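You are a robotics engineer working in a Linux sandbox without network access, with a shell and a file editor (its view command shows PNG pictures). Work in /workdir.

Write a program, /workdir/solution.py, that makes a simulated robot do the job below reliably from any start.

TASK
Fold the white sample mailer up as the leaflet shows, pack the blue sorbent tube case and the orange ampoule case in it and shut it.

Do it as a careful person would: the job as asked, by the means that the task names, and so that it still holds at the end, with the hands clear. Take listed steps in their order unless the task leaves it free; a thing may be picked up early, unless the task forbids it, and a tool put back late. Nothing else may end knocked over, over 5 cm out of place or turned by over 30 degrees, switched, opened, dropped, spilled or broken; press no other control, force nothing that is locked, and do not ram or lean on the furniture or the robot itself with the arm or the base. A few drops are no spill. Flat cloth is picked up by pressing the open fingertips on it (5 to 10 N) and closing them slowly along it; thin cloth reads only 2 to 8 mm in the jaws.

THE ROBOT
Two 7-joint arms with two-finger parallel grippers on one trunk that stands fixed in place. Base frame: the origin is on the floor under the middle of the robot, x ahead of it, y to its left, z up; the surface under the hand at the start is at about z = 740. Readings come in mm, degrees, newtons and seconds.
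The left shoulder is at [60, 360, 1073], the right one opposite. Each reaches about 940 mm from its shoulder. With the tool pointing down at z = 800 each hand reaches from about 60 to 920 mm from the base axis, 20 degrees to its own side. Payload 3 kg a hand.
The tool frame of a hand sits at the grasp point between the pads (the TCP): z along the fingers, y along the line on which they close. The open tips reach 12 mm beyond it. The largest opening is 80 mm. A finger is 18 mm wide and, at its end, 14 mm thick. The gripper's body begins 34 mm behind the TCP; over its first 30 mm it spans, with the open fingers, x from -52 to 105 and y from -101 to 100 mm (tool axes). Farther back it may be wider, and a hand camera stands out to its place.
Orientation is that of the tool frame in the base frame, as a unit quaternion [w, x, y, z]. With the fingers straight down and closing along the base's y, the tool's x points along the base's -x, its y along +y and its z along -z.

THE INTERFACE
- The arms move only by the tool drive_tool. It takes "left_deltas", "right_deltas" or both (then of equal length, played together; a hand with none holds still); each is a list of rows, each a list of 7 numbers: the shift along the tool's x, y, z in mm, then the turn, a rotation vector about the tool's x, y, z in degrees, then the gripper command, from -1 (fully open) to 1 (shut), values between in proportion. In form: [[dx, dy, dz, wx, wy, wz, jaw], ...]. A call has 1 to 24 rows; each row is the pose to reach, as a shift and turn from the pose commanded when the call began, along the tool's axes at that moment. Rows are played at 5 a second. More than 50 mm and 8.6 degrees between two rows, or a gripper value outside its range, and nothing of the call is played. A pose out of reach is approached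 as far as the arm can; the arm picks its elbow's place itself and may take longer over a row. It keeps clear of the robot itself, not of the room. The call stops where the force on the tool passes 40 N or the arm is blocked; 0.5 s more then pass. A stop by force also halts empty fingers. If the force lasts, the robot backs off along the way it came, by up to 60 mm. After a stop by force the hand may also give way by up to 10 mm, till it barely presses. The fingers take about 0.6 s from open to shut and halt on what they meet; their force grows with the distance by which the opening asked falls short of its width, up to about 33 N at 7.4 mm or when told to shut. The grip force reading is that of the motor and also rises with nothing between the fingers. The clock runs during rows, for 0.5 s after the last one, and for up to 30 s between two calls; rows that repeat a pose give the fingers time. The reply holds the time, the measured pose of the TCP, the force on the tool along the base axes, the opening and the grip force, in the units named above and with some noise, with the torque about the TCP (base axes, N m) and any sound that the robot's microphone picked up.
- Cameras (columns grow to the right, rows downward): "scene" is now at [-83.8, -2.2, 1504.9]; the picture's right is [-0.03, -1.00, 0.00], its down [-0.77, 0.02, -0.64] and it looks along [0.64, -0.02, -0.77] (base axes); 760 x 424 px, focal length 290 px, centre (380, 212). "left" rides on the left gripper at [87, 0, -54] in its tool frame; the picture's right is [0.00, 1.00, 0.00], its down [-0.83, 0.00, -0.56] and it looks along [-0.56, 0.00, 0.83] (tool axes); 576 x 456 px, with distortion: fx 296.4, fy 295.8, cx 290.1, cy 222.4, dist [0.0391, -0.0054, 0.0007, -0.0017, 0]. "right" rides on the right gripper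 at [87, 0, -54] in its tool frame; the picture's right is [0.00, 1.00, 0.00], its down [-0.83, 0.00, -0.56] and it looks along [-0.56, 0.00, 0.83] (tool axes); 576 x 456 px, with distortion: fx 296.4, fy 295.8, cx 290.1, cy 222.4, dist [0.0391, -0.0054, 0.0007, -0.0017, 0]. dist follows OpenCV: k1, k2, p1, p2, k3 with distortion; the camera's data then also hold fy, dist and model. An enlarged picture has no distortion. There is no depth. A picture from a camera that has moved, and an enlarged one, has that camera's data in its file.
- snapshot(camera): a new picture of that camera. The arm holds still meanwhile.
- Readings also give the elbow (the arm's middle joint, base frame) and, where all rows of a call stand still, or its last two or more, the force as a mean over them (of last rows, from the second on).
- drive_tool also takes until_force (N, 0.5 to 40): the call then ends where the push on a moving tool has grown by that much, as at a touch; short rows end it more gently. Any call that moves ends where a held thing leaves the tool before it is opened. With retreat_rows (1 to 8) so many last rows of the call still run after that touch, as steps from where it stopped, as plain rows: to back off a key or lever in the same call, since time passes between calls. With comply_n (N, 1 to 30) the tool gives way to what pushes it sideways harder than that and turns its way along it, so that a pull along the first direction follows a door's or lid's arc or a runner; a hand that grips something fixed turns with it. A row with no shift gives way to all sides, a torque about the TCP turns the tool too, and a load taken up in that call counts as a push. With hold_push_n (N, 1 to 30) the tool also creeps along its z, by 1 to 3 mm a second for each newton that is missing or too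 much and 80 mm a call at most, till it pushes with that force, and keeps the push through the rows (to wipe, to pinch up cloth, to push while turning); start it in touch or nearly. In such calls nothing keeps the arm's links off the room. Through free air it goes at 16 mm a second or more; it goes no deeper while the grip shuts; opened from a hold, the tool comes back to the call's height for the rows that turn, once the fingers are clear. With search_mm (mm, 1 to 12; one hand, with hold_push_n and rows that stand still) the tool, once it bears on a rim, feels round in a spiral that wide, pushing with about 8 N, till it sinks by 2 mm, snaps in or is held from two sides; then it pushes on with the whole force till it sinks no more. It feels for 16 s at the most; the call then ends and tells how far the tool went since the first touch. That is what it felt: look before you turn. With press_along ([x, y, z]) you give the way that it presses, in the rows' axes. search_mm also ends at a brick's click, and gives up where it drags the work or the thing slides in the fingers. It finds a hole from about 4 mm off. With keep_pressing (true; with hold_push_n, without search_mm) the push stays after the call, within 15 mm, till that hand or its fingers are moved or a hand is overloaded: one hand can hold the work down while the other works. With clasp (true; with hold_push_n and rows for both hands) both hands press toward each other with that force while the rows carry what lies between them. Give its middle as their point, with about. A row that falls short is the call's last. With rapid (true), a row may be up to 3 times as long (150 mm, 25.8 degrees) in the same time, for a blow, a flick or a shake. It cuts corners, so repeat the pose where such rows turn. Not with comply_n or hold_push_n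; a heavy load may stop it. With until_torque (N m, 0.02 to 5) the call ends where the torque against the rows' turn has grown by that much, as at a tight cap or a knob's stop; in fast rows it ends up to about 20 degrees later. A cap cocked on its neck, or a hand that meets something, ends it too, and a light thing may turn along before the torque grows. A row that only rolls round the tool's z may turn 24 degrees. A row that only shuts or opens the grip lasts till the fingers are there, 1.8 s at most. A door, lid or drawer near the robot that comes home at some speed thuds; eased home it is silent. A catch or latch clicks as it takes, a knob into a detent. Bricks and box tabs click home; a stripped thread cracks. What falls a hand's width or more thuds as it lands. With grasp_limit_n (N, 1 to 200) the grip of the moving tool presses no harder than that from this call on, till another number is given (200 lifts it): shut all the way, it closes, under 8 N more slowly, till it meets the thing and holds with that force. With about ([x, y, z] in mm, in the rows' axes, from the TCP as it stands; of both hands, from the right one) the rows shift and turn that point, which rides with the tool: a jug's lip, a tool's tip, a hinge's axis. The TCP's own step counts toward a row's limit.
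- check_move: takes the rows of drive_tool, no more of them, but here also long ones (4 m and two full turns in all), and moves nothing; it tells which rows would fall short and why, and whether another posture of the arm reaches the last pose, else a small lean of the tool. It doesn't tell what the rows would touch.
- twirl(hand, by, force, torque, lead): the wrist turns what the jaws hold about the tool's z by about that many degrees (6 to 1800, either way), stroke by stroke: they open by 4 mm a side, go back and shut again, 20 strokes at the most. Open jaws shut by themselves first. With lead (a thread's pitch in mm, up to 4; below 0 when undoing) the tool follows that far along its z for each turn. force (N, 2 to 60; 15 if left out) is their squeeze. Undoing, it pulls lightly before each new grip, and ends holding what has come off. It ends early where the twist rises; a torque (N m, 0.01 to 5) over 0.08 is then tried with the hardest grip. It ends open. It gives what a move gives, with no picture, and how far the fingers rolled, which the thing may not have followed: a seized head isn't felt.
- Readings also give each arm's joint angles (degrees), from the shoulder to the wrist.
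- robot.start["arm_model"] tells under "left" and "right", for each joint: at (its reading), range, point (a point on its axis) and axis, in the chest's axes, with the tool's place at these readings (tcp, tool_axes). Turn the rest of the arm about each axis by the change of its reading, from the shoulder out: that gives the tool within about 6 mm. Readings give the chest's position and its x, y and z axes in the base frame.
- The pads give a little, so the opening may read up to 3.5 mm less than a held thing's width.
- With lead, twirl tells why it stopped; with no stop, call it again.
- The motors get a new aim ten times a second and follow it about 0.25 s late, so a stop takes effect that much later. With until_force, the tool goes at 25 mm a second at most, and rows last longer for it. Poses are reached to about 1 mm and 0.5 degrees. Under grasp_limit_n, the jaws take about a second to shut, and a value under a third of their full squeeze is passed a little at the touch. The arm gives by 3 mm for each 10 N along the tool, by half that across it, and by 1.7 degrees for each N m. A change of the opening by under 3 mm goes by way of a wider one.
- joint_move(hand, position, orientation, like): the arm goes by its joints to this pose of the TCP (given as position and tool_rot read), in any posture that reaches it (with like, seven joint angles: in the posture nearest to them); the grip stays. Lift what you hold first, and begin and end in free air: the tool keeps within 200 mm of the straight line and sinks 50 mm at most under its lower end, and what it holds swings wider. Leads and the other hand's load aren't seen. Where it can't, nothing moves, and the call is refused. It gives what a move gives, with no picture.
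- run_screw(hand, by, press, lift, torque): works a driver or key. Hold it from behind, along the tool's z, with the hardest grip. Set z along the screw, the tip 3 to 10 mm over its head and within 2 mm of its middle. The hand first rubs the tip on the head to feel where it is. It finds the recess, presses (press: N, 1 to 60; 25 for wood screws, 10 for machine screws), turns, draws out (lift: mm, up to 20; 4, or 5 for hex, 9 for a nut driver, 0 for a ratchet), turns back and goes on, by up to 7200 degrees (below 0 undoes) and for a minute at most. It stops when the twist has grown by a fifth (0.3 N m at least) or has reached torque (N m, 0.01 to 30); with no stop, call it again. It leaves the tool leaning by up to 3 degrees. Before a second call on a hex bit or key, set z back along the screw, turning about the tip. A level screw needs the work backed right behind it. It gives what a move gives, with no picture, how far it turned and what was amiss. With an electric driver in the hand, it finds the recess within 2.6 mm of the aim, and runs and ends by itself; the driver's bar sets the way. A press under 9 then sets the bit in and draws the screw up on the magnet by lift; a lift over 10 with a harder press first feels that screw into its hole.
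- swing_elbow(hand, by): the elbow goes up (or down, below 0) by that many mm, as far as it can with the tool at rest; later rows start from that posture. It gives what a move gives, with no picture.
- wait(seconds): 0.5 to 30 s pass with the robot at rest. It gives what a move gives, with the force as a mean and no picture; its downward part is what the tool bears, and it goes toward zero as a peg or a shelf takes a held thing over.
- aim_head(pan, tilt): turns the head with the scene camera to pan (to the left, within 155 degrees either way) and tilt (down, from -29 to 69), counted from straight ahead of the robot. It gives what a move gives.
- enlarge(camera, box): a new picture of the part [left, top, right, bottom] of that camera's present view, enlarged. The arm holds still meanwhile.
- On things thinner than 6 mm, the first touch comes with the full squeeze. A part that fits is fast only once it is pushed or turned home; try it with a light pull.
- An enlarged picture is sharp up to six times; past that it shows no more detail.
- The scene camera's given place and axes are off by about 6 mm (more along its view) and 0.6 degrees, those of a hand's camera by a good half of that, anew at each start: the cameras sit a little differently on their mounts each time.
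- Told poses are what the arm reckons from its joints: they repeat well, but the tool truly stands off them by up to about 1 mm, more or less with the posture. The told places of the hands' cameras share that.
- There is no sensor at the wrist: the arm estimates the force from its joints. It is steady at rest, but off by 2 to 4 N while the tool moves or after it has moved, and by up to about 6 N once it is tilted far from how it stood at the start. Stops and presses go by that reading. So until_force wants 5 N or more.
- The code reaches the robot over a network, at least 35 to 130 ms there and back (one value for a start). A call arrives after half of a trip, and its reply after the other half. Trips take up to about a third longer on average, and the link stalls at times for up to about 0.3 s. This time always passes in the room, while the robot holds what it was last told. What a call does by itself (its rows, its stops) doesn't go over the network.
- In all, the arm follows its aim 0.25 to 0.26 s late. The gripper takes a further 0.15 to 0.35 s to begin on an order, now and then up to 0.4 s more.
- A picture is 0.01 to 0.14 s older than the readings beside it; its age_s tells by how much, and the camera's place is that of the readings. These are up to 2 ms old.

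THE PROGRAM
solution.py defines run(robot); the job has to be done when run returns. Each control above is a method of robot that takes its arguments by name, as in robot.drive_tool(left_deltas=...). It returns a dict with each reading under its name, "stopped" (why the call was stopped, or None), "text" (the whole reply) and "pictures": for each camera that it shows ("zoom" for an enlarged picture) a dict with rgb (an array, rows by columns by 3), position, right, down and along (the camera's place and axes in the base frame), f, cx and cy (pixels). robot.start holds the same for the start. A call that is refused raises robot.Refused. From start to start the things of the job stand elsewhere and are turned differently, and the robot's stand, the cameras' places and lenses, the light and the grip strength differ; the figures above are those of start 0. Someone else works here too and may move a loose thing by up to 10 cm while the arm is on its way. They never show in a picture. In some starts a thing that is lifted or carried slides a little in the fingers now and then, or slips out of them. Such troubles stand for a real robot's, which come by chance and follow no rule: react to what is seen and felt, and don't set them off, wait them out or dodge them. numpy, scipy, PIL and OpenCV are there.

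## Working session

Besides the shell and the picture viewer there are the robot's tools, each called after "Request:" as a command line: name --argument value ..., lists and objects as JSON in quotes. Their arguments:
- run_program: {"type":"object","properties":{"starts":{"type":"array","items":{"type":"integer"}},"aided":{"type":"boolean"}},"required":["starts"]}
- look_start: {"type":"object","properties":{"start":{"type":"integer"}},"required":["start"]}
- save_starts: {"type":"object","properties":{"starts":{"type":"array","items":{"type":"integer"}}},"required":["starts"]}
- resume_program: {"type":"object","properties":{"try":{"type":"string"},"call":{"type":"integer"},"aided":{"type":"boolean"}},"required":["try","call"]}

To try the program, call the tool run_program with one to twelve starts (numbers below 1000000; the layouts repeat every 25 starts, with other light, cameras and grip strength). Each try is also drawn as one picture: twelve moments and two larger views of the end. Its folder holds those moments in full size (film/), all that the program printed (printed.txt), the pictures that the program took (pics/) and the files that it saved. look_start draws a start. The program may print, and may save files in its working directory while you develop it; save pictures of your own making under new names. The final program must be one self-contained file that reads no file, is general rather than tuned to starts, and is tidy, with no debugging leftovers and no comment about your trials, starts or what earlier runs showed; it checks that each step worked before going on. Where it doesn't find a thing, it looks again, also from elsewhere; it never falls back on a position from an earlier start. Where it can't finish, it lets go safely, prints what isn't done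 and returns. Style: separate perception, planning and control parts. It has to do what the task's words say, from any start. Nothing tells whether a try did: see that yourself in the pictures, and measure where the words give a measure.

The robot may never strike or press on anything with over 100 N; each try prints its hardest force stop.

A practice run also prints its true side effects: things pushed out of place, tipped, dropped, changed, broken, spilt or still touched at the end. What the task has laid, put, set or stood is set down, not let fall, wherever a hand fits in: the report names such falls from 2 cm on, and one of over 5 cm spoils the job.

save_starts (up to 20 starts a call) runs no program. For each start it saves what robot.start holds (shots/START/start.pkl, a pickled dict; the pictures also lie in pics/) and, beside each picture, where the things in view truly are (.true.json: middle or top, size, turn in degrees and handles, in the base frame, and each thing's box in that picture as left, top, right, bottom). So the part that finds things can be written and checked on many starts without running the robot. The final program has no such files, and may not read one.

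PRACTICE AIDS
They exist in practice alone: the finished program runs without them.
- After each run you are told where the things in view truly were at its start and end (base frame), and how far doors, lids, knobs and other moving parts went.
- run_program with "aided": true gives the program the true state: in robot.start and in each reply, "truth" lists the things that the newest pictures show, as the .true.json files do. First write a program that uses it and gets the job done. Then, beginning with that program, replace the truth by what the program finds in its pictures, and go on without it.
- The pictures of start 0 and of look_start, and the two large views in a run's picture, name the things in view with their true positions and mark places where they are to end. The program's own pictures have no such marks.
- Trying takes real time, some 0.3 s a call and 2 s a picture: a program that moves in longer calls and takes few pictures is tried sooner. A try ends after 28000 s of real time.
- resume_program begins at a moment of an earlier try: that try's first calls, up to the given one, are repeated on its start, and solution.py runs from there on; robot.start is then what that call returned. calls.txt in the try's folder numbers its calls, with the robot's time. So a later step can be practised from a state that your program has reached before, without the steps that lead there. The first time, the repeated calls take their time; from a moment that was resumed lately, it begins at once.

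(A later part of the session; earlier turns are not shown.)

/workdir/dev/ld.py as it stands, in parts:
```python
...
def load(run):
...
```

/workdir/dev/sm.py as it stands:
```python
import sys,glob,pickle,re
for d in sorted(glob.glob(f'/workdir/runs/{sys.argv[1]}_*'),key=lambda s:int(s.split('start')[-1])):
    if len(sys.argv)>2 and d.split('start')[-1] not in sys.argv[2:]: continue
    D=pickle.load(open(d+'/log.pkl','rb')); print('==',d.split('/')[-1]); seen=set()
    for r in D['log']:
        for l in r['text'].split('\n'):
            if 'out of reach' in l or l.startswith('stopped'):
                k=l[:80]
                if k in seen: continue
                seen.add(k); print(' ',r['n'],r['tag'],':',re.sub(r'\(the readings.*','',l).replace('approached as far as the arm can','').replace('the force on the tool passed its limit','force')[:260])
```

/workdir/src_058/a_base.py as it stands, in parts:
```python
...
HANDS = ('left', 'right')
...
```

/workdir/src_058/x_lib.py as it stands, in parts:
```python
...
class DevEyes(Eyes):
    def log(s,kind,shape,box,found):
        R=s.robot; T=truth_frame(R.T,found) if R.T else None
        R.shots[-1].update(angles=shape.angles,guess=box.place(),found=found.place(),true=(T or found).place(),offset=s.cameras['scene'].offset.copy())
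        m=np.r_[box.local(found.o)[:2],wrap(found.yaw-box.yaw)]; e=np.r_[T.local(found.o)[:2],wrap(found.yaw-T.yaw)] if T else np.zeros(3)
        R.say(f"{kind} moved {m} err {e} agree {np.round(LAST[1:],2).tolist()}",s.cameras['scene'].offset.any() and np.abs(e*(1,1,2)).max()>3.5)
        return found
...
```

```bash
cd /workdir; python3 dev/sm.py 058 | cut -c1-220; tail -32 runs/058_start85/notes.txt | cut -c1-170; cat dev/lg.py
```

```text
== 058_start77
== 058_start78
  219 right side wall : stopped in row 4 (right hand): the held thing left the tool; the commanded pose is now the measured one
== 058_start82
  81 back wall : stopped in row 4 (left hand): force at 40 N 
  258 right side wall : stopped in row 5 (right hand): the held thing left the tool; the commanded pose is now the measured one
  408 blue case : left hand out of reach, : row 2 (row 2: the arm is stretched; short by 13.0 mm and 0.0 degrees)
== 058_start85
  246 left side wall : stopped in row 5 (left hand): force at 40 N 
== 058_start86
  28 front wall : right hand out of reach, : row 5 (row 5: joint 6 at its end (1 is at the shoulder); short by 5.0 mm and 2.0 degrees)
== 058_start88
== 058_start90
  190 right ears : right hand out of reach, : row 4 (row 4: joint 5, 6 at its end (1 is at the shoulder); short by 36.0 mm and 7.0 degrees)
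== 058_start91
  177 right ears : right hand out of reach, : row 3 (row 3: joint 5, 6 at its end (1 is at the shoulder); short by 14.0 mm and 0.0 degrees)
  208 right side wall : stopped in row 5 (right hand): the held thing left the tool; the commanded pose is now the measured one
  362 blue case : stopped in row 2 (left hand): the force on the tool changed by as much as was asked; the commanded pose now lies on the row's line, as far along as the tool got
  428 lid : stopped in row 10 (left hand): force at 40 N 
== 058_start93
== 058_start98
  56 front wall : stopped in row 3 (left hand): force at 40 N 
  234 right ears : right hand out of reach, : row 4 (row 4: joint 5, 6 at its end (1 is at the shoulder); short by 31.0 mm and 6.0 degrees)
== 058_start99
== 058_start111
  28 front wall : right hand out of reach, : row 5 (row 5: joint 6 at its end (1 is at the shoulder); short by 5.0 mm and 2.0 degrees)
  44 front wall : left hand out of reach, : row 16 (row 16: the arm would meet the other arm; short by 3.0 mm and 0.0 degrees)
  52 front wall : left hand out of reach, : row 17 (row 17: the arm would meet the other arm; short by 3.0 mm and 0.0 degrees)
[219] mailer moved [-0.7 -0.  -0.3] err [-0.8 -0.  -0.2] agree [0.67, 0.0]
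[220] change 1.00
[220] t=497 right side wall ok  F22 F=88 ro=90 rt=89 ri=90
[221] mailer moved [0. 0. 0.] err [-0.8  0.  -0.2] agree [0.65, 0.0]
[224] glance moved [0. 0. 0.] err [-0.8  0.  -0.2] agree [0, 0]
[228] glance moved [0. 0. 0.] err [-0.8 -1.  -0.2] agree [0, 0]
[246] > stopped in row 5 (left hand): the force on the tool passed its limit at 40 N (the readings are from after the 
[254] t=568 left side wall no BAD F8 B=85 F=88 lbe=84 lo=1
[255] match 16 [0.33, 0.36]
[256] match 130 [0.52, 0.35]
[257] match 16 [0.33, 0.35]
[258] match 260 [0.66, 0.34]
[259] match 16 [0.32, 0.35]
[259] t=568 left side wall no  F0 F=88
[260] match 16 [0.32, 0.36]
[261] match 130 [0.56, 0.36]
[262] match 16 [0.34, 0.36]
[263] match 260 [0.66, 0.33]
[264] match 16 [0.33, 0.35]
[264] t=568 left side wall no  F0 F=88
[265] match 16 [0.35, 0.36]
[266] match 130 [0.54, 0.36]
[267] match 16 [0.33, 0.35]
[268] match 260 [0.66, 0.33]
[269] match 16 [0.31, 0.35]
[269] t=568 left side wall no  F0 F=88
[270] match 16 [0.33, 0.36]
[271] match 130 [0.55, 0.35]
[272] match 16 [0.31, 0.35]
[273] match 260 [0.67, 0.33]
[274] match 16 [0.32, 0.35]
[274] t=568 left side wall no  F0 F=88
import sys,glob,pickle,numpy as np
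np.set_printoptions(precision=1,suppress=True,linewidth=200)
exec(open('/workdir/src/a_base.py').read())
d=glob.glob(f'/workdir/runs/{sys.argv[1]}*')[0]; D=pickle.load(open(d+'/log.pkl','rb')); a,b=int(sys.argv[2]),int(sys.argv[3])
for r in D['log']:
    if a<=r['n']<=b:
        S=[s for s in D['shots'] if s['n']<r['n'] and 'true' in s]; B=Frame(*S[-1]['true']) if S else Frame(0,0,0)
        t=''
        for h in HANDS:
            w,x,y,z=r[h+'_tool_rot']; R=Rotation.from_quat([x,y,z,w]).as_matrix(); p=np.array(r[h+'_position'])
            if p[2]<1030: t+=f" {h[0]}{B.local(p+12*R[:,2])} F{np.array(r[h+'_force'])@B.R} g{r[h+'_finger_gap']:.1f}"+(f" q{np.round(r[h+'_joint angles']).astype(int)}" if len(sys.argv)>4 else '')
        print(r['n'],f"{r['t']:.0f}",t,'STOP' if r['stopped'] else '')
```

View /workdir/runs/058_start85/film.png

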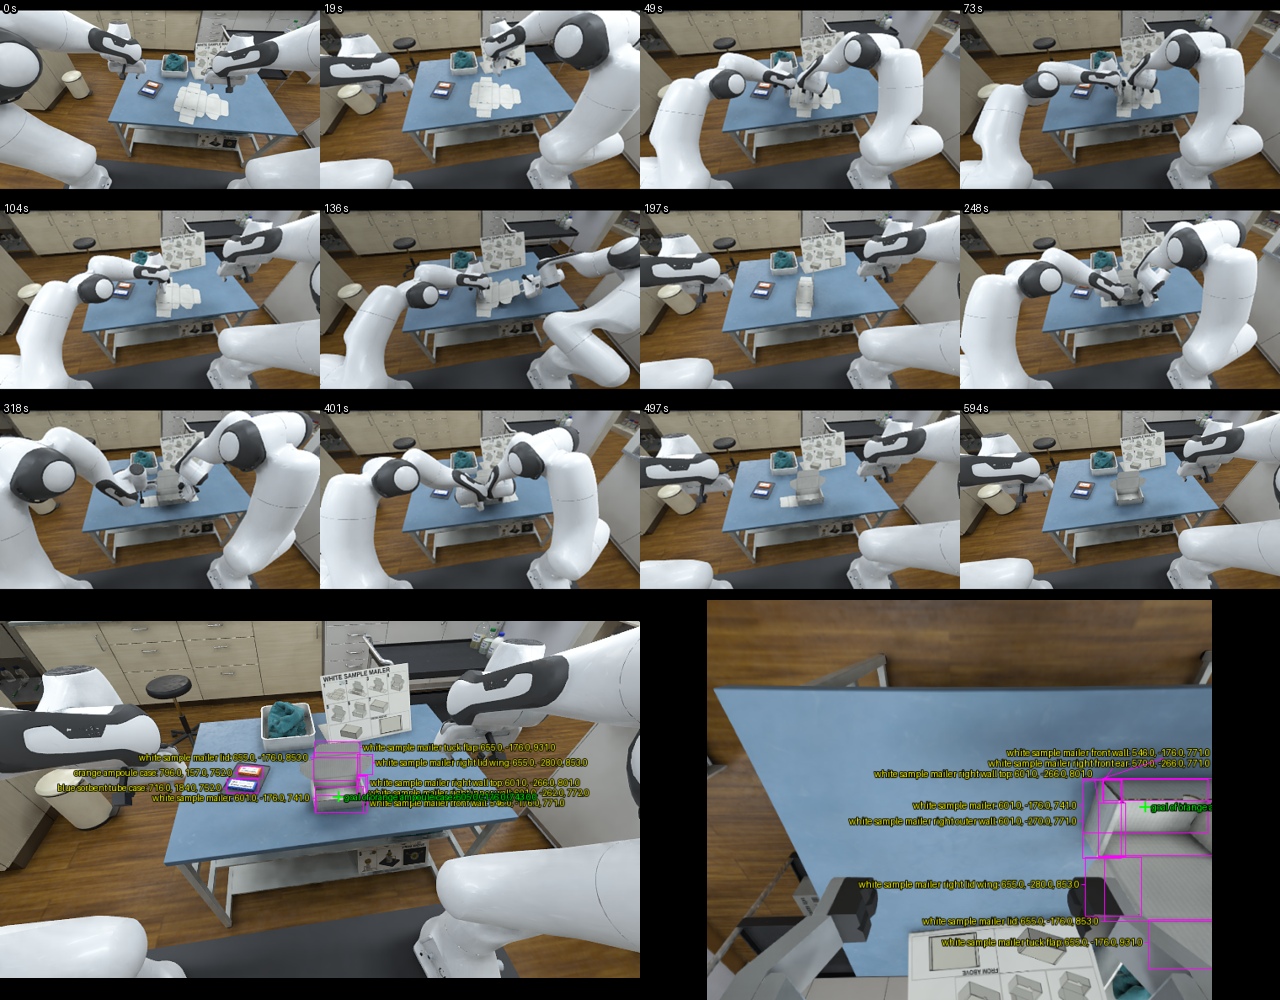

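```bash
cd /workdir && python3 dev/lg.py 058_start85 208 218; python3 dev/lg.py 058_start85 238 250; echo; python3 dev/lg.py 058_start98 44 60 q; echo; python3 dev/lg.py 058_start82 68 84 q; echo; python3 dev/lg.py 058_start91 420 432 q; python3 - <<'E'
import pickle
for run,n in (('058_start85',246),('058_start98',56),('058_start82',81),('058_start91',428)):
    D=pickle.load(open(f'/workdir/runs/{run}/log.pkl','rb'))
    for r in D['log']:
        if r['n']==n: print(run,r['text'][:900],'\n')
E
```

```text
208 479  l[-59.8 -54.7  34.6] F[2.7 0.8 2.7] g2.9 r[88.4  2.  15.8] F[-0.9 -4.5 19.1] g14.4 
209 481  l[-59.9 -54.7  34.6] F[2.1 1.1 4.8] g2.9 r[89.1  0.7 21.9] F[-2.8  0.2  0.4] g30.4 
210 482  l[-60.1 -54.7  34.6] F[0.8 1.6 4.6] g2.9 r[89.6  0.1 81.5] F[-1.9  0.8  2.8] g30.4 
211 484  l[-60.2 -54.8  34.6] F[ 0.7 -1.   5.4] g2.9 r[200.1 -19.6 128.2] F[-2.4  4.9  1.7] g30.4 
212 484  l[-61.4 -55.   34.6] F[-0.3  0.7  1.5] g2.9 r[199.  -19.5 127.9] F[-3.1  3.4  1. ] g30.4 
213 486  l[-60.4 -55.   34.3] F[-0.5  0.2 -0.7] g29.8 r[199.1 -19.5 127.9] F[-3.4  2.9  1.1] g30.4 
214 487  l[-60.7 -55.1  94.2] F[-0.8  1.6  0.7] g29.8 r[199.1 -19.5 127.9] F[-3.7  2.7  0.7] g30.4 
215 490  l[-60.2 -55.2  94. ] F[-0.1  0.1  0.4] g29.8 
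216 491  l[-60.7 -54.9  94.1] F[-1.3  0.2  1.4] g29.8 
217 492  l[-60.7 -54.9  94. ] F[-0.5  0.1  0.6] g29.8 
218 497  
238 535  l[-154.    -0.8   83.2] F[-1.5  2.1  0.2] g0.0 r[ 59.3 -56.3  34.3] F[ 0.6 -1.7  6.9] g2.9 
239 536  l[-106.7   -0.2   98.7] F[-2.5  1.6  0.5] g0.0 r[ 59.3 -56.2  34.3] F[-0.6 -1.2  6.9] g2.9 
240 538  l[-73.1  -0.3  85.6] F[-2.5  1.9  2.1] g0.0 r[ 59.4 -56.2  34.2] F[-0.1 -1.4  6.4] g2.9 
241 540  l[-92.1  -1.1  76.6] F[0.4 0.1 3.8] g44.5 r[ 59.5 -56.2  34.2] F[ 0.9 -1.6  7.1] g2.9 
242 541  l[-74.   -1.1  58.2] F[-1.2 -1.7  2.4] g44.5 r[ 59.5 -56.1  34.2] F[-0.  -0.2  7.4] g2.9 
243 543  l[-75.1  -1.2  21.9] F[-0.  -1.9  1.9] g44.6 r[ 59.2 -56.2  34.2] F[0.2 0.1 7.8] g2.9 
244 546  l[-85.1  -1.   20.4] F[ 2.7 -1.7  4. ] g21.9 r[ 58.8 -56.   34.2] F[-2.2 -1.8  5.3] g2.9 
245 547  l[-89.2  -1.   21.9] F[ 0.3 -4.3  6.8] g13.1 r[ 58.  -55.8  34.3] F[-4.7  0.4  4.5] g2.9 
246 549  l[-90.9   0.1  17.7] F[-0.3 -1.7 -0.1] g10.6 r[ 58.2 -56.   34.3] F[-2.6  2.1 -1. ] g2.9 STOP
247 551  l[-91.1   0.2  17.7] F[-1.1 -1.1  0.5] g9.3 r[ 58.1 -55.9  34.3] F[-1.   1.7 -0.6] g29.8 
248 552  l[-91.    0.2  17.7] F[-0.1 -0.5 -0.1] g9.3 r[ 72.4 -57.5  60.5] F[-2.   1.1  0.4] g29.8 
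249 554  l[-91.    0.2  17.8] F[ 0.1 -0.2 -0.1] g30.2 r[ 72.1 -57.6  60.2] F[-1.7  1.3 -0.1] g29.8 
250 555  l[-90.6   0.6  47.7] F[0.6 0.4 0.2] g30.2 r[ 72.1 -57.6  60.2] F[-0.9  0.7 -0.1] g29.8 

45 78  l[   1.4 -132.1   12.4] F[-1.4  1.4  0.6] g39.9 q[ 24  52  17  89 -21  42 -48] r[40.2  1.6  6.3] F[ 6.   3.4 21.9] g79.8 q[   8   30   11  132   62   15 -122] 
46 79  l[   1.1 -131.7    1. ] F[ 0.7 -0.8  0. ] g39.9 q[ 24  53  17  89 -21  41 -47] r[40.3  1.5  6.3] F[ 4.3  3.9 22. ] g79.8 q[   8   30   11  132   62   15 -122] 
47 81  l[   1.  -123.6    0.9] F[ 0.3 -8.3  1.4] g39.9 q[ 23  54  18  87 -23  42 -46] r[40.2  1.5  6.3] F[ 5.1  2.9 23.9] g79.8 q[   8   30   11  132   62   15 -122] 
48 83  l[   1.3 -123.1    4.7] F[-0.6 -8.6  2.4] g39.5 q[  8  65  42  80 -43  58 -39] r[40.1  1.6  6.3] F[ 4.1  2.3 22.7] g79.8 q[   8   30   11  132   62   15 -122] 
49 84  l[   0.4 -122.2    4.6] F[  1.7 -10.8   2.2] g39.9 q[  8  65  42  79 -43  58 -41] r[40.   1.6  6.3] F[ 4.3  3.3 23.1] g79.8 q[   8   30   11  132   62   15 -122] 
50 85  l[  -0.  -122.9    4.7] F[ 0.2 -6.1  0.5] g39.9 q[  8  65  42  80 -43  58 -44] r[40.   1.7  6.3] F[ 4.4  2.6 23. ] g79.8 q[   8   30   11  132   62   15 -122] 
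51 88  l[  -0.3 -118.2    6.4] F[ -4.7 -11.7  -3.4] g40.3 q[ -5  67  47  93 -43  35 -46] r[39.8  1.9  6.2] F[ 3.8  3.  22.9] g79.8 q[   8   30   11  132   62   15 -122] 
52 93  l[   1.  -108.    37.3] F[-2.7 -0.2  0.1] g39.9 q[ -5  63  49  94 -41  36 -46] r[39.7  2.   6.2] F[ 1.4  2.  23.5] g79.8 q[   8   30   11  132   62   15 -122] 
53 94  l[   0.9 -107.9   37.3] F[-3.2 -0.9 -0.1] g39.9 q[ -5  63  49  94 -41  36 -46] r[40.3  0.9 11.8] F[-1.6  0.7  0. ] g79.4 q[   8   29   11  133   62   15 -122] 
54 96  l[   0.9 -107.8   37.4] F[-2.5 -1.1  0.2] g39.9 q[ -5  63  49  94 -41  36 -46] r[ 0.7 85.3 14. ] F[ 0.6 -0.4 -0.3] g79.4 q[   9   28    0  133   47   19 -114] 
55 98  l[   1.4 -108.2   37.6] F[-2.3 -1.4 -0.5] g39.9 q[ -5  63  49  94 -41  36 -46] r[ 0.8 85.4  5.3] F[ 4.9  1.6 17.6] g79.8 q[  10   30    0  132   49   19 -116] 
56 99  l[   1.  -101.1   36.4] F[-3.3 -1.6 -1.3] g39.9 q[ -4  64  49  93 -41  36 -45] r[ 0.7 85.8  5.7] F[-0.9 -0.6 -0.2] g79.8 q[  10   30    0  132   48   19 -116] STOP
57 100  l[   1.1 -101.1   36.6] F[-3.  -1.7 -1.1] g39.9 q[ -4  64  49  93 -41  36 -45] r[ 0.7 85.8  5.7] F[-1.2  0.2  0.7] g79.8 q[  10   30    0  132   49   19 -116] 
58 101  l[   0.8 -111.5   64.9] F[-2.1  0.2 -0.7] g39.9 q[ -7  60  51  96 -39  38 -46] r[ 0.7 85.7  5.7] F[-1.   0.7 -0.2] g79.8 q[  10   30    0  132   49   19 -116] 
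59 103  l[   1.  -111.1   64.3] F[-1.9  0.1 -0.1] g39.9 q[ -7  60  51  96 -39  38 -46] r[ 0.7 85.7  5.7] F[-0.3  1.3  0.8] g79.8 q[  10   30    0  132   49   19 -116] 
60 104  l[   0.9 -111.    64.2] F[-1.9  0.4 -0.4] g39.9 q[ -7  60  51  96 -39  38 -46] r[ 0.9 93.  33.7] F[-1.6  0.3 -0.8] g79.4 q[  11   25   -2  134   45   22 -113] 

68 133  l[-0.7 -1.4 63.2] F[1.1 0.8 1.2] g80.0 q[ 21  65  23  62 -10  48 -54] 
70 136  l[ 0.6 -1.8 14.5] F[1.6 0.5 0.9] g80.0 q[ 22  70  22  58 -10  46 -55] 
71 139  l[-0.4 -2.   3.8] F[ 3.  -2.3 13.9] g80.0 q[ 22  72  22  56 -10  46 -55] 
73 143  l[ 0.1 -2.2  3.8] F[ 2.3 -2.  13.4] g80.0 q[ 22  72  22  56 -10  46 -55] r[ -0.2 286.9  12.8] F[-0.   1.1 -0.1] g40.0 q[ -1  43  -3 104   4  33  80] 
74 144  l[ 0.1 -2.1  3.8] F[ 2.5 -2.4 14.1] g80.0 q[ 22  72  22  56 -10  46 -55] r[  0.1 287.3   0.4] F[ 1.9 -0.6 -0.8] g40.0 q[ -1  44  -3 104   4  32  80] 
75 146  l[-0.  -2.3  3.8] F[ 2.  -2.3 13.4] g80.0 q[ 22  72  22  56 -10  46 -55] r[ -0.2 280.    0.4] F[ 1.8  4.8 -0.1] g39.9 q[  0  44  -3 104   4  32  81] 
76 148  l[-0.2 -2.6  3.8] F[ 2.7 -3.5 13.6] g80.0 q[ 22  72  22  56 -10  46 -55] r[ -0.5 279.7   5. ] F[ 0.9  6.2 -1.6] g40.0 q[ -1  43  -3 109   5  23  80] 
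77 149  l[-0.3 -2.7  3.8] F[ 3.  -3.6 14.2] g80.0 q[ 22  72  22  56 -10  46 -55] r[ -0.  278.6   5.3] F[ 0.   8.3 -1.2] g40.0 q[  0  42  -4 109   6  23  82] 
78 150  l[-0.3 -2.7  3.8] F[ 3.1 -3.1 14.2] g80.0 q[ 22  72  22  56 -10  46 -55] r[  0.5 279.2   5.3] F[ 0.9  8.5 -1.1] g40.0 q[  0  42  -4 109   7  23  84] 
79 153  l[-0.6 -3.   3.8] F[ 2.6 -3.5 14.3] g80.0 q[ 22  72  22  56 -10  46 -55] r[ -0.1 274.4   9.3] F[1.5 6.6 0.5] g40.0 q[-18  46  12 101  18  38  67] 
80 158  l[-0.8 -2.9  3.8] F[ 2.  -4.1 13.5] g80.0 q[ 22  72  22  56 -10  46 -55] r[  0.5 262.9  26.4] F[-1.1  0.8 -0.6] g40.0 q[-38  59  27  89  35  63  48] 
81 159  l[-1.2 -3.2  4.5] F[-0.8 -1.8  2.1] g80.0 q[ 22  72  22  56 -10  46 -55] r[  0.1 254.5  20.1] F[ 0.9  0.5 -0.8] g40.0 q[-38  59  27  89  35  62  48] STOP
82 161  l[-1.  -3.2  4.5] F[-0.7  0.2  2.4] g80.0 q[ 22  72  22  56 -10  46 -56] r[  0.2 255.1  20.4] F[ 1.4 -0.3 -1. ] g40.0 q[-38  59  27  89  35  62  48] 
83 162  l[-0.9 -3.4  4.1] F[-0.6 -0.9  1.4] g80.0 q[ 22  72  22  56 -10  46 -55] r[ -0.2 281.   36.3] F[-1.1  1.3 -1.9] g40.0 q[-39  58  27  88  34  66  48] 
84 164  l[-0.9 -3.4  4.1] F[-0.1 -0.9  1.2] g80.0 q[ 22  72  22  56 -10  46 -55] r[ -0.3 280.9  36.2] F[-1.4  1.3 -1.6] g40.0 q[-39  58  27  88  34  66  48] 

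420 832  l[-97.1  -0.7  72.1] F[ 1.3  0.8 -0.7] g63.6 q[  -6   46   43  115   35   13 -100] 
421 834  l[-92.4  -0.4  61.6] F[-2.4 -2.4 12.2] g63.6 q[  -5   47   43  114   35   12 -100] 
423 839  l[-92.3  -0.2  61.5] F[-2.9 -2.3 12.8] g63.6 q[  -5   48   43  114   34   12 -100] r[139.8  17.6 146.5] F[ 1.3 -0.9  1.8] g80.1 q[   2   18   -4  125   54   54 -132] 
424 843  l[-92.3  -0.   61.4] F[-1.6 -1.4 11. ] g63.6 q[  -5   48   43  114   34   12 -100] r[124.1 131.1 115.9] F[-1.  -0.8  2.6] g80.1 q[-13  59   1  80  75 100 -62] 
425 845  l[-92.3  -0.   61.4] F[-0.6 -0.8 10.5] g63.6 q[  -5   48   43  114   34   12 -100] r[ 60.6 130.6 116.8] F[-1.2 -0.2  1.4] g80.1 q[ -9  57   4  84  78  94 -63] 
426 850  l[-92.5   0.3  60.4] F[0.7 0.6 9.9] g63.6 q[  -5   48   42  114   34   12 -100] r[ 61.5   8.6 146.2] F[1.2 0.9 1.5] g80.1 q[ 23  14  -8 129  20  36 -91] 
427 853  l[-92.7   0.3  60.2] F[-1.1  0.8 10. ] g63.8 q[  -5   48   42  114   34   12 -100] r[ 14.5 -39.6  97.8] F[0.6 0.3 2.7] g80.1 q[ 35  18 -12 134   7  29 -72] 
428 856  l[-92.9   0.8  60.3] F[ 0.4  2.1 -0.6] g63.6 q[  -5   48   42  114   34   13 -100] r[ 14.6 -17.   93.7] F[ 0.1 -0.1  2.9] g51.7 q[ 34  20 -11 129   8  31 -74] STOP
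429 857  l[-92.7   0.6  60.4] F[ 0.5  2.4 -0.9] g63.6 q[  -5   48   42  114   34   12 -100] r[ 14.6 -17.2  93.6] F[ 0.3 -0.2  3.4] g51.7 q[ 34  20 -11 129   8  31 -74] 
430 859  l[-92.7   0.5  60.7] F[ 1.   2.2 -1. ] g63.6 q[  -5   48   42  114   34   12 -100] r[ 14.5 -17.5 123.1] F[ 0.3 -0.7  0.5] g50.3 q[ 34  17 -12 129   6  35 -73] 
431 860  l[-92.7   0.5  60.6] F[ 1.1  2.  -0.6] g63.6 q[  -5   48   42  114   34   12 -100] r[ 14.5 -17.5 123.1] F[ 1.  -0.7  0.6] g50.3 q[ 34  17 -12 129   6  35 -73] 
432 861  l[-111.6    0.3   82.9] F[ 1.5  1.5 -0.4] g63.6 q[  -9   44   44  117   35   14 -100] r[ 14.5 -17.5 123.1] F[ 1.1 -0.5  0.3] g50.3 q[ 34  17 -12 129   6  35 -73] 
058_start85 t: 548.9
left_position: [600.1, -86.5, 769.7]
left_tool_rot: [0.001, -0.004, 1.0, -0.001]
left_force: [-1.7, 0.3, -0.1]
left_ft_torque: [-0.17, -0.08, -0.06]
left_finger_gap: 10.6
left_grip_force: 9.7
left_joint angles: [48.8, 51.3, -10.9, 87.8, 12.7, 42.0, 33.0]
left_elbow: [268.0, 147.0, 1207.0]
right_position: [545.2, -241.6, 785.0]
right_tool_rot: [-0.178, 0.694, -0.681, -0.151]
right_force: [2.1, 2.6, -1.0]
right_ft_torque: [-0.3, 0.16, -0.06]
right_finger_gap: 2.9
right_grip_force: 24.1
right_joint angles: [17.8, 25.4, -6.5, 132.9, 66.8, 31.5, -140.3]
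right_elbow: [262.9, -305.0, 1323.1]
left joints allow a turn about the tool's z of: [270.0, -100.0]
chest position: [-0.3, 0.1, 1073.1]
chest axes: [[1.0, 0.0, 0.0001], [0.0, 1.0, 0.0], [-0.0001, 0.0, 1.0]]
head pan, tilt: [-8.0, 48.0]
stops so far: 1, the hardest at 40 N
stopped in row 5 (left hand): the force on the tool passed its 

058_start98 t: 98.6
left_position: [597.5, -96.9, 787.7]
left_tool_rot: [0.113, 0.757, 0.63, -0.133]
left_force: [3.5, 1.0, -1.3]
left_ft_torque: [-0.11, 0.57, -0.16]
left_finger_gap: 39.9
left_grip_force: 0.0
left_joint angles: [-4.0, 63.7, 48.6, 93.3, -40.8, 36.0, -45.4]
left_elbow: [371.0, 320.0, 1164.1]
right_position: [562.9, -287.9, 757.3]
right_tool_rot: [0.1, -0.633, 0.763, 0.082]
right_force: [1.0, 0.4, -0.2]
right_ft_torque: [0.02, 0.23, 0.03]
right_finger_gap: 79.8
right_grip_force: 0.0
right_joint angles: [10.0, 29.9, -0.5, 131.8, 48.5, 19.1, -116.0]
right_elbow: [285.9, -321.0, 1306.0]
left joints allow a turn about the tool's z of: [170.0, -210.0]
chest position: [0.3, 0.1, 1072.8]
chest axes: [[1.0, 0.0, -0.0001], [0.0, 1.0, 0.0], [0.0001, 0.0, 1.0]]
head pan, tilt: [-8.0, 47.9]
stops so far: 1, the hardest at 40 N
stopped in row 3 (left hand): the force on the tool passed its limit a 

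058_start82 t: 159.2
left_position: [703.1, -117.7, 756.1]
left_tool_rot: [0.091, 0.702, 0.7, -0.091]
left_force: [0.8, 1.8, 2.1]
left_ft_torque: [0.28, 0.05, -0.13]
left_finger_gap: 80.0
left_grip_force: 0.0
left_joint angles: [22.3, 72.0, 21.7, 56.2, -10.4, 46.4, -55.4]
left_elbow: [348.1, 209.1, 1097.9]
right_position: [699.5, -388.6, 766.5]
right_tool_rot: [-0.343, 0.62, 0.617, 0.343]
right_force: [-0.9, -0.5, -0.8]
right_ft_torque: [0.06, -0.06, -0.24]
right_finger_gap: 40.0
right_grip_force: 0.1
right_joint angles: [-37.6, 59.2, 27.3, 88.8, 35.2, 62.4, 47.8]
right_elbow: [327.9, -517.9, 1172.0]
right joints allow a turn about the tool's z of: [80.0, -290.0]
chest position: [0.2, -0.0, 1072.9]
chest axes: [[1.0, 0.0, 0.0], [0.0, 1.0, 0.0], [0.0, 0.0, 1.0]]
head pan, tilt: [-7.9, 48.0]
stops so far: 1, the hardest at 40 N
stopped in row 4 (left hand): the force on the tool passed its limit at 40 

058_start91 t: 855.9
left_position: [578.4, -40.9, 809.4]
left_tool_rot: [0.241, 0.661, 0.667, -0.247]
left_force: [2.1, -0.4, -0.6]
left_ft_torque: [-0.22, 0.17, -0.12]
left_finger_gap: 63.6
left_grip_force: 0.3
left_joint angles: [-5.0, 47.6, 42.5, 113.8, 34.3, 12.6, -100.0]
left_elbow: [338.0, 328.1, 1241.1]
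right_position: [560.9, -156.2, 845.7]
right_tool_rot: [-0.001, 0.71, -0.705, -0.001]
right_force: [-0.1, -0.1, 2.9]
right_ft_torque: [0.06, -0.14, -0.04]
right_finger_gap: 51.7
right_grip_force: 3.2
right_joint angles: [33.8, 20.5, -11.1, 129.2, 7.7, 30.8, -73.6]
right_elbow: [224.1, -269.0, 1340.9]
right joints allow a turn about the tool's z of: [170.0, -180.0]
chest position: [-0.0, -0.0, 1073.1]
chest axes: [[1.0, 0.0, 0.0], [0.0, 1.0, 0.0], [0.0, 0.0, 1.0]]
head pan, tilt: [-8.0, 48.1]
stops so far: 1, the hardest at 40 N
stopped in row 10 (left hand): the force on the tool passed its l 
```

```bash
cd /workdir && python3 - <<'E'
import pickle,glob
for run,n in (('058_start85',246),('058_start98',56),('058_start82',81),('058_start91',428)):
    D=pickle.load(open(f'/workdir/runs/{run}/log.pkl','rb'))
    for r in D['log']:
        if r['n']==n: print(run,r['text'][r['text'].index('stops so'):],'\n')
for d in sorted(glob.glob('/workdir/runs/0[345]*')):
    try: D=pickle.load(open(d+'/log.pkl','rb'))
    except Exception as e: continue
    if not isinstance(D,dict): continue
    for r in D['log']:
        if r['stopped'] and 'passed its limit' in r['stopped']: print(d[14:],r['n'],r['tag'],r['stopped'][:40],r['stopped'][68:100])
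E
sed -n '56p;81p;246p' runs/058_start98/calls.txt | cut -c1-300; head -5 runs/058_start98/calls.txt | cut -c1-200
```

```text
058_start85 stops so far: 1, the hardest at 40 N
stopped in row 5 (left hand): the force on the tool passed its limit at 40 N (the readings are from after the stop); the commanded pose is now the measured one 

058_start98 stops so far: 1, the hardest at 40 N
stopped in row 3 (left hand): the force on the tool passed its limit at 40 N (the readings are from after the stop); the commanded pose is now the measured one 

058_start82 stops so far: 1, the hardest at 40 N
stopped in row 4 (left hand): the force on the tool passed its limit at 40 N (the readings are from after the stop); the commanded pose is now the measured one 

058_start91 stops so far: 1, the hardest at 40 N
stopped in row 10 (left hand): the force on the tool passed its limit at 40 N (the readings are from after the stop); the commanded pose is now the measured one 

045_start0 61 back wall stopped in row 4 (left hand): the force   at 40 N (the readings are from 
046_start11 38 front wall stopped in row 2 (right hand): the force t at 40 N (the readings are from
046_start11 63 front wall stopped in row 5 (right hand): the force t at 48 N (the readings are from
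046_start13 53 back wall stopped in row 5 (left hand): the force   at 40 N (the readings are from 
046_start13 69 back wall stopped in row 4 (left hand): the force   at 40 N (the readings are from 
046_start16 55 back wall stopped in row 4 (left hand): the force   at 40 N (the readings are from 
046_start16 75 back wall stopped in row 3 (left hand): the force   at 40 N (the readings are from 
046_start21 65 back wall stopped in row 3 (left hand): the force   at 40 N (the readings are from 
046_start24 65 back wall stopped in row 3 (left hand): the force   at 40 N (the readings are from 
046_start3 22 front wall stopped in row 4 (right hand): the force t at 40 N (the readings are from
046_start3 31 front wall stopped in row 17 (right hand): the forc it at 40 N (the readings are fro
046_start6 23 front wall stopped in row 8 (right hand): the force t at 40 N (the readings are from
046_start7 23 front wall stopped in row 12 (right hand): the forc it at 40 N (the readings are fro
046_start9 23 front wall stopped in row 7 (right hand): the force t at 40 N (the readings are from
046_start9 32 front wall stopped in row 6 (right hand): the force t at 40 N (the readings are from
046_start9 144 back wall stopped in row 4 (left hand): the force   at 40 N (the readings are from 
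047_start0 105  stopped in row 11 (right hand): the forc it at 40 N (the readings are fro
047_start24 107  stopped in row 4 (right hand): the force t at 40 N (the readings are from
049_start16 18  stopped in row 2 (left hand): the force   at 40 N (the readings are from 
049_start16 56  stopped in row 1 (left hand): the force   at 40 N (the readings are from 
049_start24 34  stopped in row 4 (left hand): the force   at 40 N (the readings are from 
049_start24 75  stopped in row 4 (left hand): the force   at 40 N (the readings are from 
049_start24 141  stopped in row 2 (left hand): the force   at 40 N (the readings are from 
049_start24 224  stopped in row 4 (left hand): the force   at 40 N (the readings are from 
051_start53 73 back wall stopped in row 5 (left hand): the force   at 40 N (the readings are from 
051_start55 71 back wall stopped in row 2 (left hand): the force   at 40 N (the readings are from 
051_start58 57 front wall stopped in row 4 (right hand): the force t at 40 N (the readings are from
052_start57 88 blue case stopped in row 2 (left hand): the force   at 41 N (the readings are from 
052_start57 205 blue case stopped in row 2 (left hand): the force   at 40 N (the readings are from 
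052_start57 276 blue case stopped in row 3 (left hand): the force   at 40 N (the readings are from 
054_start59 47 front wall stopped in row 10 (right hand): the forc it at 40 N (the readings are fro
054_start64 401 lid stopped in row 11 (left hand): the force t at 40 N (the readings are from
058_start82 81 back wall stopped in row 4 (left hand): the force   at 40 N (the readings are from 
058_start85 246 left side wall stopped in row 5 (left hand): the force   at 40 N (the readings are from 
058_start91 428 lid stopped in row 10 (left hand): the force t at 40 N (the readings are from
058_start98 56 front wall stopped in row 3 (left hand): the force   at 40 N (the readings are from 
56 98.6 s drive_tool
81 143.3 s drive_tool
246 534.4 s drive_tool
1 2.8 s drive_tool
2 3.7 s joint_move
3 4.8 s drive_tool
4 6.4 s drive_tool
5 7.6 s aim_head
```

```bash
cd /workdir && cat > dev/ck.py <<'E'
import sys,glob,pickle,numpy as np
np.set_printoptions(precision=1,suppress=True,linewidth=200)
exec(open('/workdir/src/a_base.py').read())
for d in sorted(sum([glob.glob(f'/workdir/runs/{a}*') for a in sys.argv[1:]],[])):
    D=pickle.load(open(d+'/log.pkl','rb'))
    for h in HANDS:
        t=''
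        for r in D['log']:
            if r['tag']==f'{h} side wall' and r[h+'_position'][2]<772.5 and abs(r[h+'_tool_rot'][0])<0.05 and r[h+'_finger_gap']<32 and r[h+'_position'][2]>760:
                t+=f" [{r[h+'_position'][2]-752:.1f} g{r[h+'_finger_gap']:.1f} F{np.linalg.norm(r[h+'_force']):.0f}{' C'*r['text'].count('click')}{' STOP' if r['stopped'] else ''}]"
        print(d[14:],h[0],t)
E
python3 dev/ck.py 054 058 | cut -c1-250
```

```text
054_start56 l  [16.5 g9.4 F19 C C] [15.7 g14.4 F15]
054_start56 r  [19.0 g21.6 F2] [20.0 g9.1 F3] [16.9 g9.4 F21 C C] [15.7 g14.4 F17]
054_start59 l  [17.1 g9.4 F20 C C] [15.9 g14.4 F15]
054_start59 r  [18.4 g21.3 F4] [20.2 g9.2 F4] [16.0 g9.4 F21 C C] [15.0 g14.3 F17]
054_start61 l 
054_start61 r  [20.0 g22.1 F11] [17.1 g9.2 F24 C C] [16.4 g14.5 F21]
054_start62 l  [19.0 g9.4 F20 C C] [16.6 g14.4 F15]
054_start62 r  [19.4 g20.2 F1 STOP] [19.5 g9.1 F5] [16.8 g9.4 F24 C C] [15.9 g14.3 F20]
054_start64 l  [17.0 g9.4 F20 C C] [16.1 g14.4 F18]
054_start64 r  [19.7 g21.4 F5] [16.6 g9.4 F25 C C] [15.7 g14.4 F22]
054_start66 l  [19.3 g23.0 F5] [16.8 g9.4 F16 C C] [15.7 g14.4 F14]
054_start66 r  [16.6 g9.4 F19 C C] [15.8 g14.4 F17]
054_start67 l  [15.6 g9.4 F14 C C] [15.2 g14.5 F14]
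054_start67 r  [19.4 g21.2 F6] [17.3 g9.2 F26 C C] [15.5 g14.3 F21]
054_start69 l  [20.1 g20.9 F4] [19.8 g9.4 F25 C C] [15.8 g14.3 F13]
054_start69 r  [20.1 g21.2 F5] [16.2 g9.4 F21 C C] [15.7 g14.4 F18]
054_start70 l  [20.2 g22.6 F2] [17.1 g9.4 F19 C C] [16.2 g14.4 F15]
054_start70 r  [19.4 g21.2 F6] [15.7 g9.4 F22 C C] [15.3 g14.4 F20]
054_start71 l  [17.9 g14.1 F19] [19.4 g9.0 F2] [19.5 g9.0 F22] [17.9 g14.1 F18] [18.5 g9.0 F1] [18.5 g9.0 F18] [17.9 g14.1 F17] [18.3 g9.3 F2] [16.8 g9.3 F16 C C] [16.1 g14.4 F13]
054_start71 r  [19.3 g21.3 F5] [16.5 g9.3 F21 C C] [15.8 g14.4 F19]
054_start72 l  [19.8 g21.8 F6] [16.6 g9.4 F18 C C] [16.1 g14.4 F14]
054_start72 r  [20.0 g21.4 F2] [16.2 g9.4 F24 C C] [15.9 g14.4 F20]
054_start83 l  [20.3 g18.9 F2 STOP] [19.9 g9.0 F4] [19.8 g9.0 F23] [15.8 g14.1 F15 C C]
054_start83 r  [18.8 g20.8 F2] [20.1 g12.5 F2 STOP] [19.2 g9.0 F4] [18.5 g9.3 F26] [15.7 g14.1 F19 C C]
058_start111 l  [19.3 g23.4 F6] [16.4 g9.4 F16 C C] [15.6 g14.4 F15]
058_start111 r  [19.1 g21.9 F2] [16.8 g9.4 F21 C C] [15.8 g14.4 F20]
058_start77 l  [19.6 g22.4 F6] [15.8 g9.4 F14 C C] [15.8 g14.4 F17]
058_start77 r  [19.0 g22.4 F3] [16.9 g9.4 F22 C C] [15.9 g14.4 F20]
058_start78 l  [20.0 g9.3 F23 C C] [15.9 g14.2 F12]
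058_start78 r  [19.9 g8.9 F3] [16.4 g9.3 F21 C C] [15.7 g14.2 F20]
058_start82 l  [20.0 g21.7 F6] [15.6 g9.4 F16 C C] [15.4 g14.4 F15]
058_start82 r  [19.4 g21.2 F4] [15.4 g9.4 F3 C C STOP] [15.3 g14.4 F17]
058_start85 l  [20.4 g21.9 F5] [17.7 g10.6 F2 STOP] [17.7 g9.3 F2] [17.7 g9.3 F1] [17.8 g30.2 F0]
058_start85 r  [20.2 g21.5 F6] [16.5 g9.3 F22 C C] [15.8 g14.4 F20]
058_start86 l  [19.3 g9.3 F25 C C] [16.1 g14.3 F16]
058_start86 r  [17.2 g9.3 F21 C C] [16.5 g14.3 F18]
058_start88 l  [20.2 g23.4 F4] [15.8 g14.2 F14 C C]
058_start88 r  [19.0 g21.4 F5] [16.3 g9.4 F23 C C] [15.7 g14.4 F18]
058_start90 l  [16.7 g15.8 F15] [18.5 g9.2 F2] [17.0 g9.2 F16] [15.0 g14.3 F14 C C]
058_start90 r  [19.7 g22.4 F3] [18.1 g12.3 F26] [18.0 g14.1 F25] [19.2 g9.0 F2] [17.8 g9.2 F25] [16.2 g14.3 F18 C C]
058_start91 l  [17.3 g15.0 F17] [15.7 g13.9 F13 C C]
058_start91 r  [19.7 g22.4 F4] [16.1 g9.5 F1 C C STOP] [16.1 g13.4 F20]
058_start93 l  [20.3 g22.3 F5] [17.1 g9.4 F19 C C] [15.5 g14.5 F14]
058_start93 r  [20.2 g22.3 F7] [16.4 g9.4 F22 C C] [15.5 g14.5 F17]
058_start98 l  [17.0 g9.5 F17 C C] [16.2 g14.4 F13]
058_start98 r  [20.4 g23.2 F6] [20.2 g17.9 F31] [15.8 g14.4 F20 C C]
058_start99 l  [20.1 g21.2 F2] [17.1 g9.2 F18 C C] [16.1 g14.4 F13]
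058_start99 r  [19.8 g21.4 F6] [17.7 g9.2 F25 C C] [15.8 g14.4 F19]
```

```bash
cd /workdir && for a in "045_start0 59 61" "046_start13 51 53" "046_start16 53 55" "046_start21 63 65" "051_start53 71 73" "051_start55 69 71" "051_start58 55 57" "054_start59 45 47" "054_start64 399 401"; do echo $a; python3 dev/lg.py $a 2>&1 | cut -c1-200 | tail -3; done
```

```text
045_start0 59 61
59 125  l[-0.8 -1.3  5.1] F[ 4.7 -3.5 20.6] g80.0 r[  0.7 279.2   5.1] F[-0.5  6.2  0.6] g40.0 
60 126  l[-0.8 -1.3  5.1] F[ 4.8 -4.  20.3] g80.0 r[  0.8 280.2   5.1] F[-0.7  5.3  0.2] g40.0 
61 128  l[-0.5  1.7  5.5] F[-1.   0.5  3.2] g80.0 r[  0.8 277.4   6.2] F[-0.4  3.2 -2.1] g40.0 STOP
046_start13 51 53
52 112  l[ 0.1 -1.9 13.9] F[ 0.1 -0.2 -1.4] g80.0 
53 113  l[-1.1 -1.2  5.7] F[ 0.3 -1.7  0.5] g80.0 STOP
046_start16 53 55
53 108  l[-1.1 -1.4  5.3] F[ 5.8 -2.4 17.5] g80.1 r[  0.1 278.2   4.8] F[0.2 8.8 0. ] g40.0 
54 108  l[-1.1 -1.6  5.3] F[ 4.  -3.1 17.7] g80.1 r[  0.3 279.3   4.8] F[ 1.2  7.  -0.1] g40.1 
55 110  l[-1.1  1.6  6.2] F[0.9 3.  0.4] g80.1 r[  1.2 278.3   4.7] F[0.9 4.1 0.2] g40.0 STOP
046_start21 63 65
63 130  l[-0.8 -1.4  5.7] F[ 4.7 -2.5 16.1] g80.1 r[ -0.1 278.4   5.7] F[-1.   7.9 -0.7] g39.9 
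64 131  l[-0.7 -1.3  5.7] F[ 4.  -1.3 16.5] g80.1 r[ -0.  279.5   4.8] F[1.  5.5 0.5] g40.2 
65 132  l[-0.7 -0.   6.2] F[0.2 2.6 1.3] g79.8 r[  1.  281.2   2.5] F[0.4 1.6 1.7] g39.9 STOP
051_start53 71 73
71 143  l[-0.4 -0.9  5.3] F[ 4.1 -3.2 15.5] g80.0 r[ -0.3 279.    5.1] F[-1.1  6.9  0. ] g39.7 
72 144  l[-0.7 -1.3  5.3] F[ 3.5 -3.5 15.6] g80.0 r[  0.3 279.8   4.6] F[2.1 7.6 0.1] g39.8 
73 146  l[-0.8 -0.2  5.9] F[-0.2 -0.   0.2] g80.0 r[ -0.3 280.    3.1] F[-0.8 -0.2  1.5] g39.7 STOP
051_start55 69 71
69 142  l[ 0.4 -1.3  5.5] F[ 4.  -2.7 19.1] g80.0 r[ -0.3 280.7   0.5] F[-1.4  6.  -1.1] g40.0 
70 144  l[ 0.4 -1.3  5.5] F[ 3.7 -2.4 19.4] g80.0 r[ -0.4 280.4   4.8] F[-1.5  7.4 -0.9] g40.0 
71 145  l[ 0.5 -1.6  5.8] F[-2.3  0.   2.4] g79.9 r[  0.1 278.8   4.2] F[-1.2  0.3 -0.5] g39.8 STOP
051_start58 55 57
55 111  l[   3.7 -124.1    1.2] F[ 2.8 -5.   5. ] g39.8 r[ 0.6 -0.2  6. ] F[ 5.2  2.8 19.4] g79.8 
56 112  l[   3.5 -123.8    1.2] F[ 3.3 -6.9  4.5] g40.0 r[ 0.5 -0.2  6. ] F[ 5.   3.  19.4] g79.8 
57 113  l[   3.8 -123.2    2.5] F[ 3.1 -0.6  0.4] g39.5 r[0.  0.6 6.3] F[-0.1  1.9  2.8] g79.8 STOP
054_start59 45 47
46 84  r[ 0.1  3.  14.7] F[-1.3 -0.5 -0.4] g80.0 
47 86  r[-0.5  2.7  5.3] F[-1.4 -1.3 -0.4] g80.0 STOP
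054_start64 399 401
399 848  l[-92.2  -0.1  60.6] F[-1.5  0.7 11. ] g64.0 r[ 61.7   9.2 145.8] F[1.2 0.9 1. ] g80.0 
400 851  l[-92.4  -0.2  60.3] F[-1.7 -0.1 10.5] g64.0 r[ 15.2 -39.2  97.4] F[1.4 2.1 2.3] g80.0 
401 854  l[-92.1  -0.1  61.1] F[-0.6 -0.3  2.3] g64.0 r[ 15.4 -15.5  93.7] F[ 0.3 -1.3  1.8] g50.6 STOP
```

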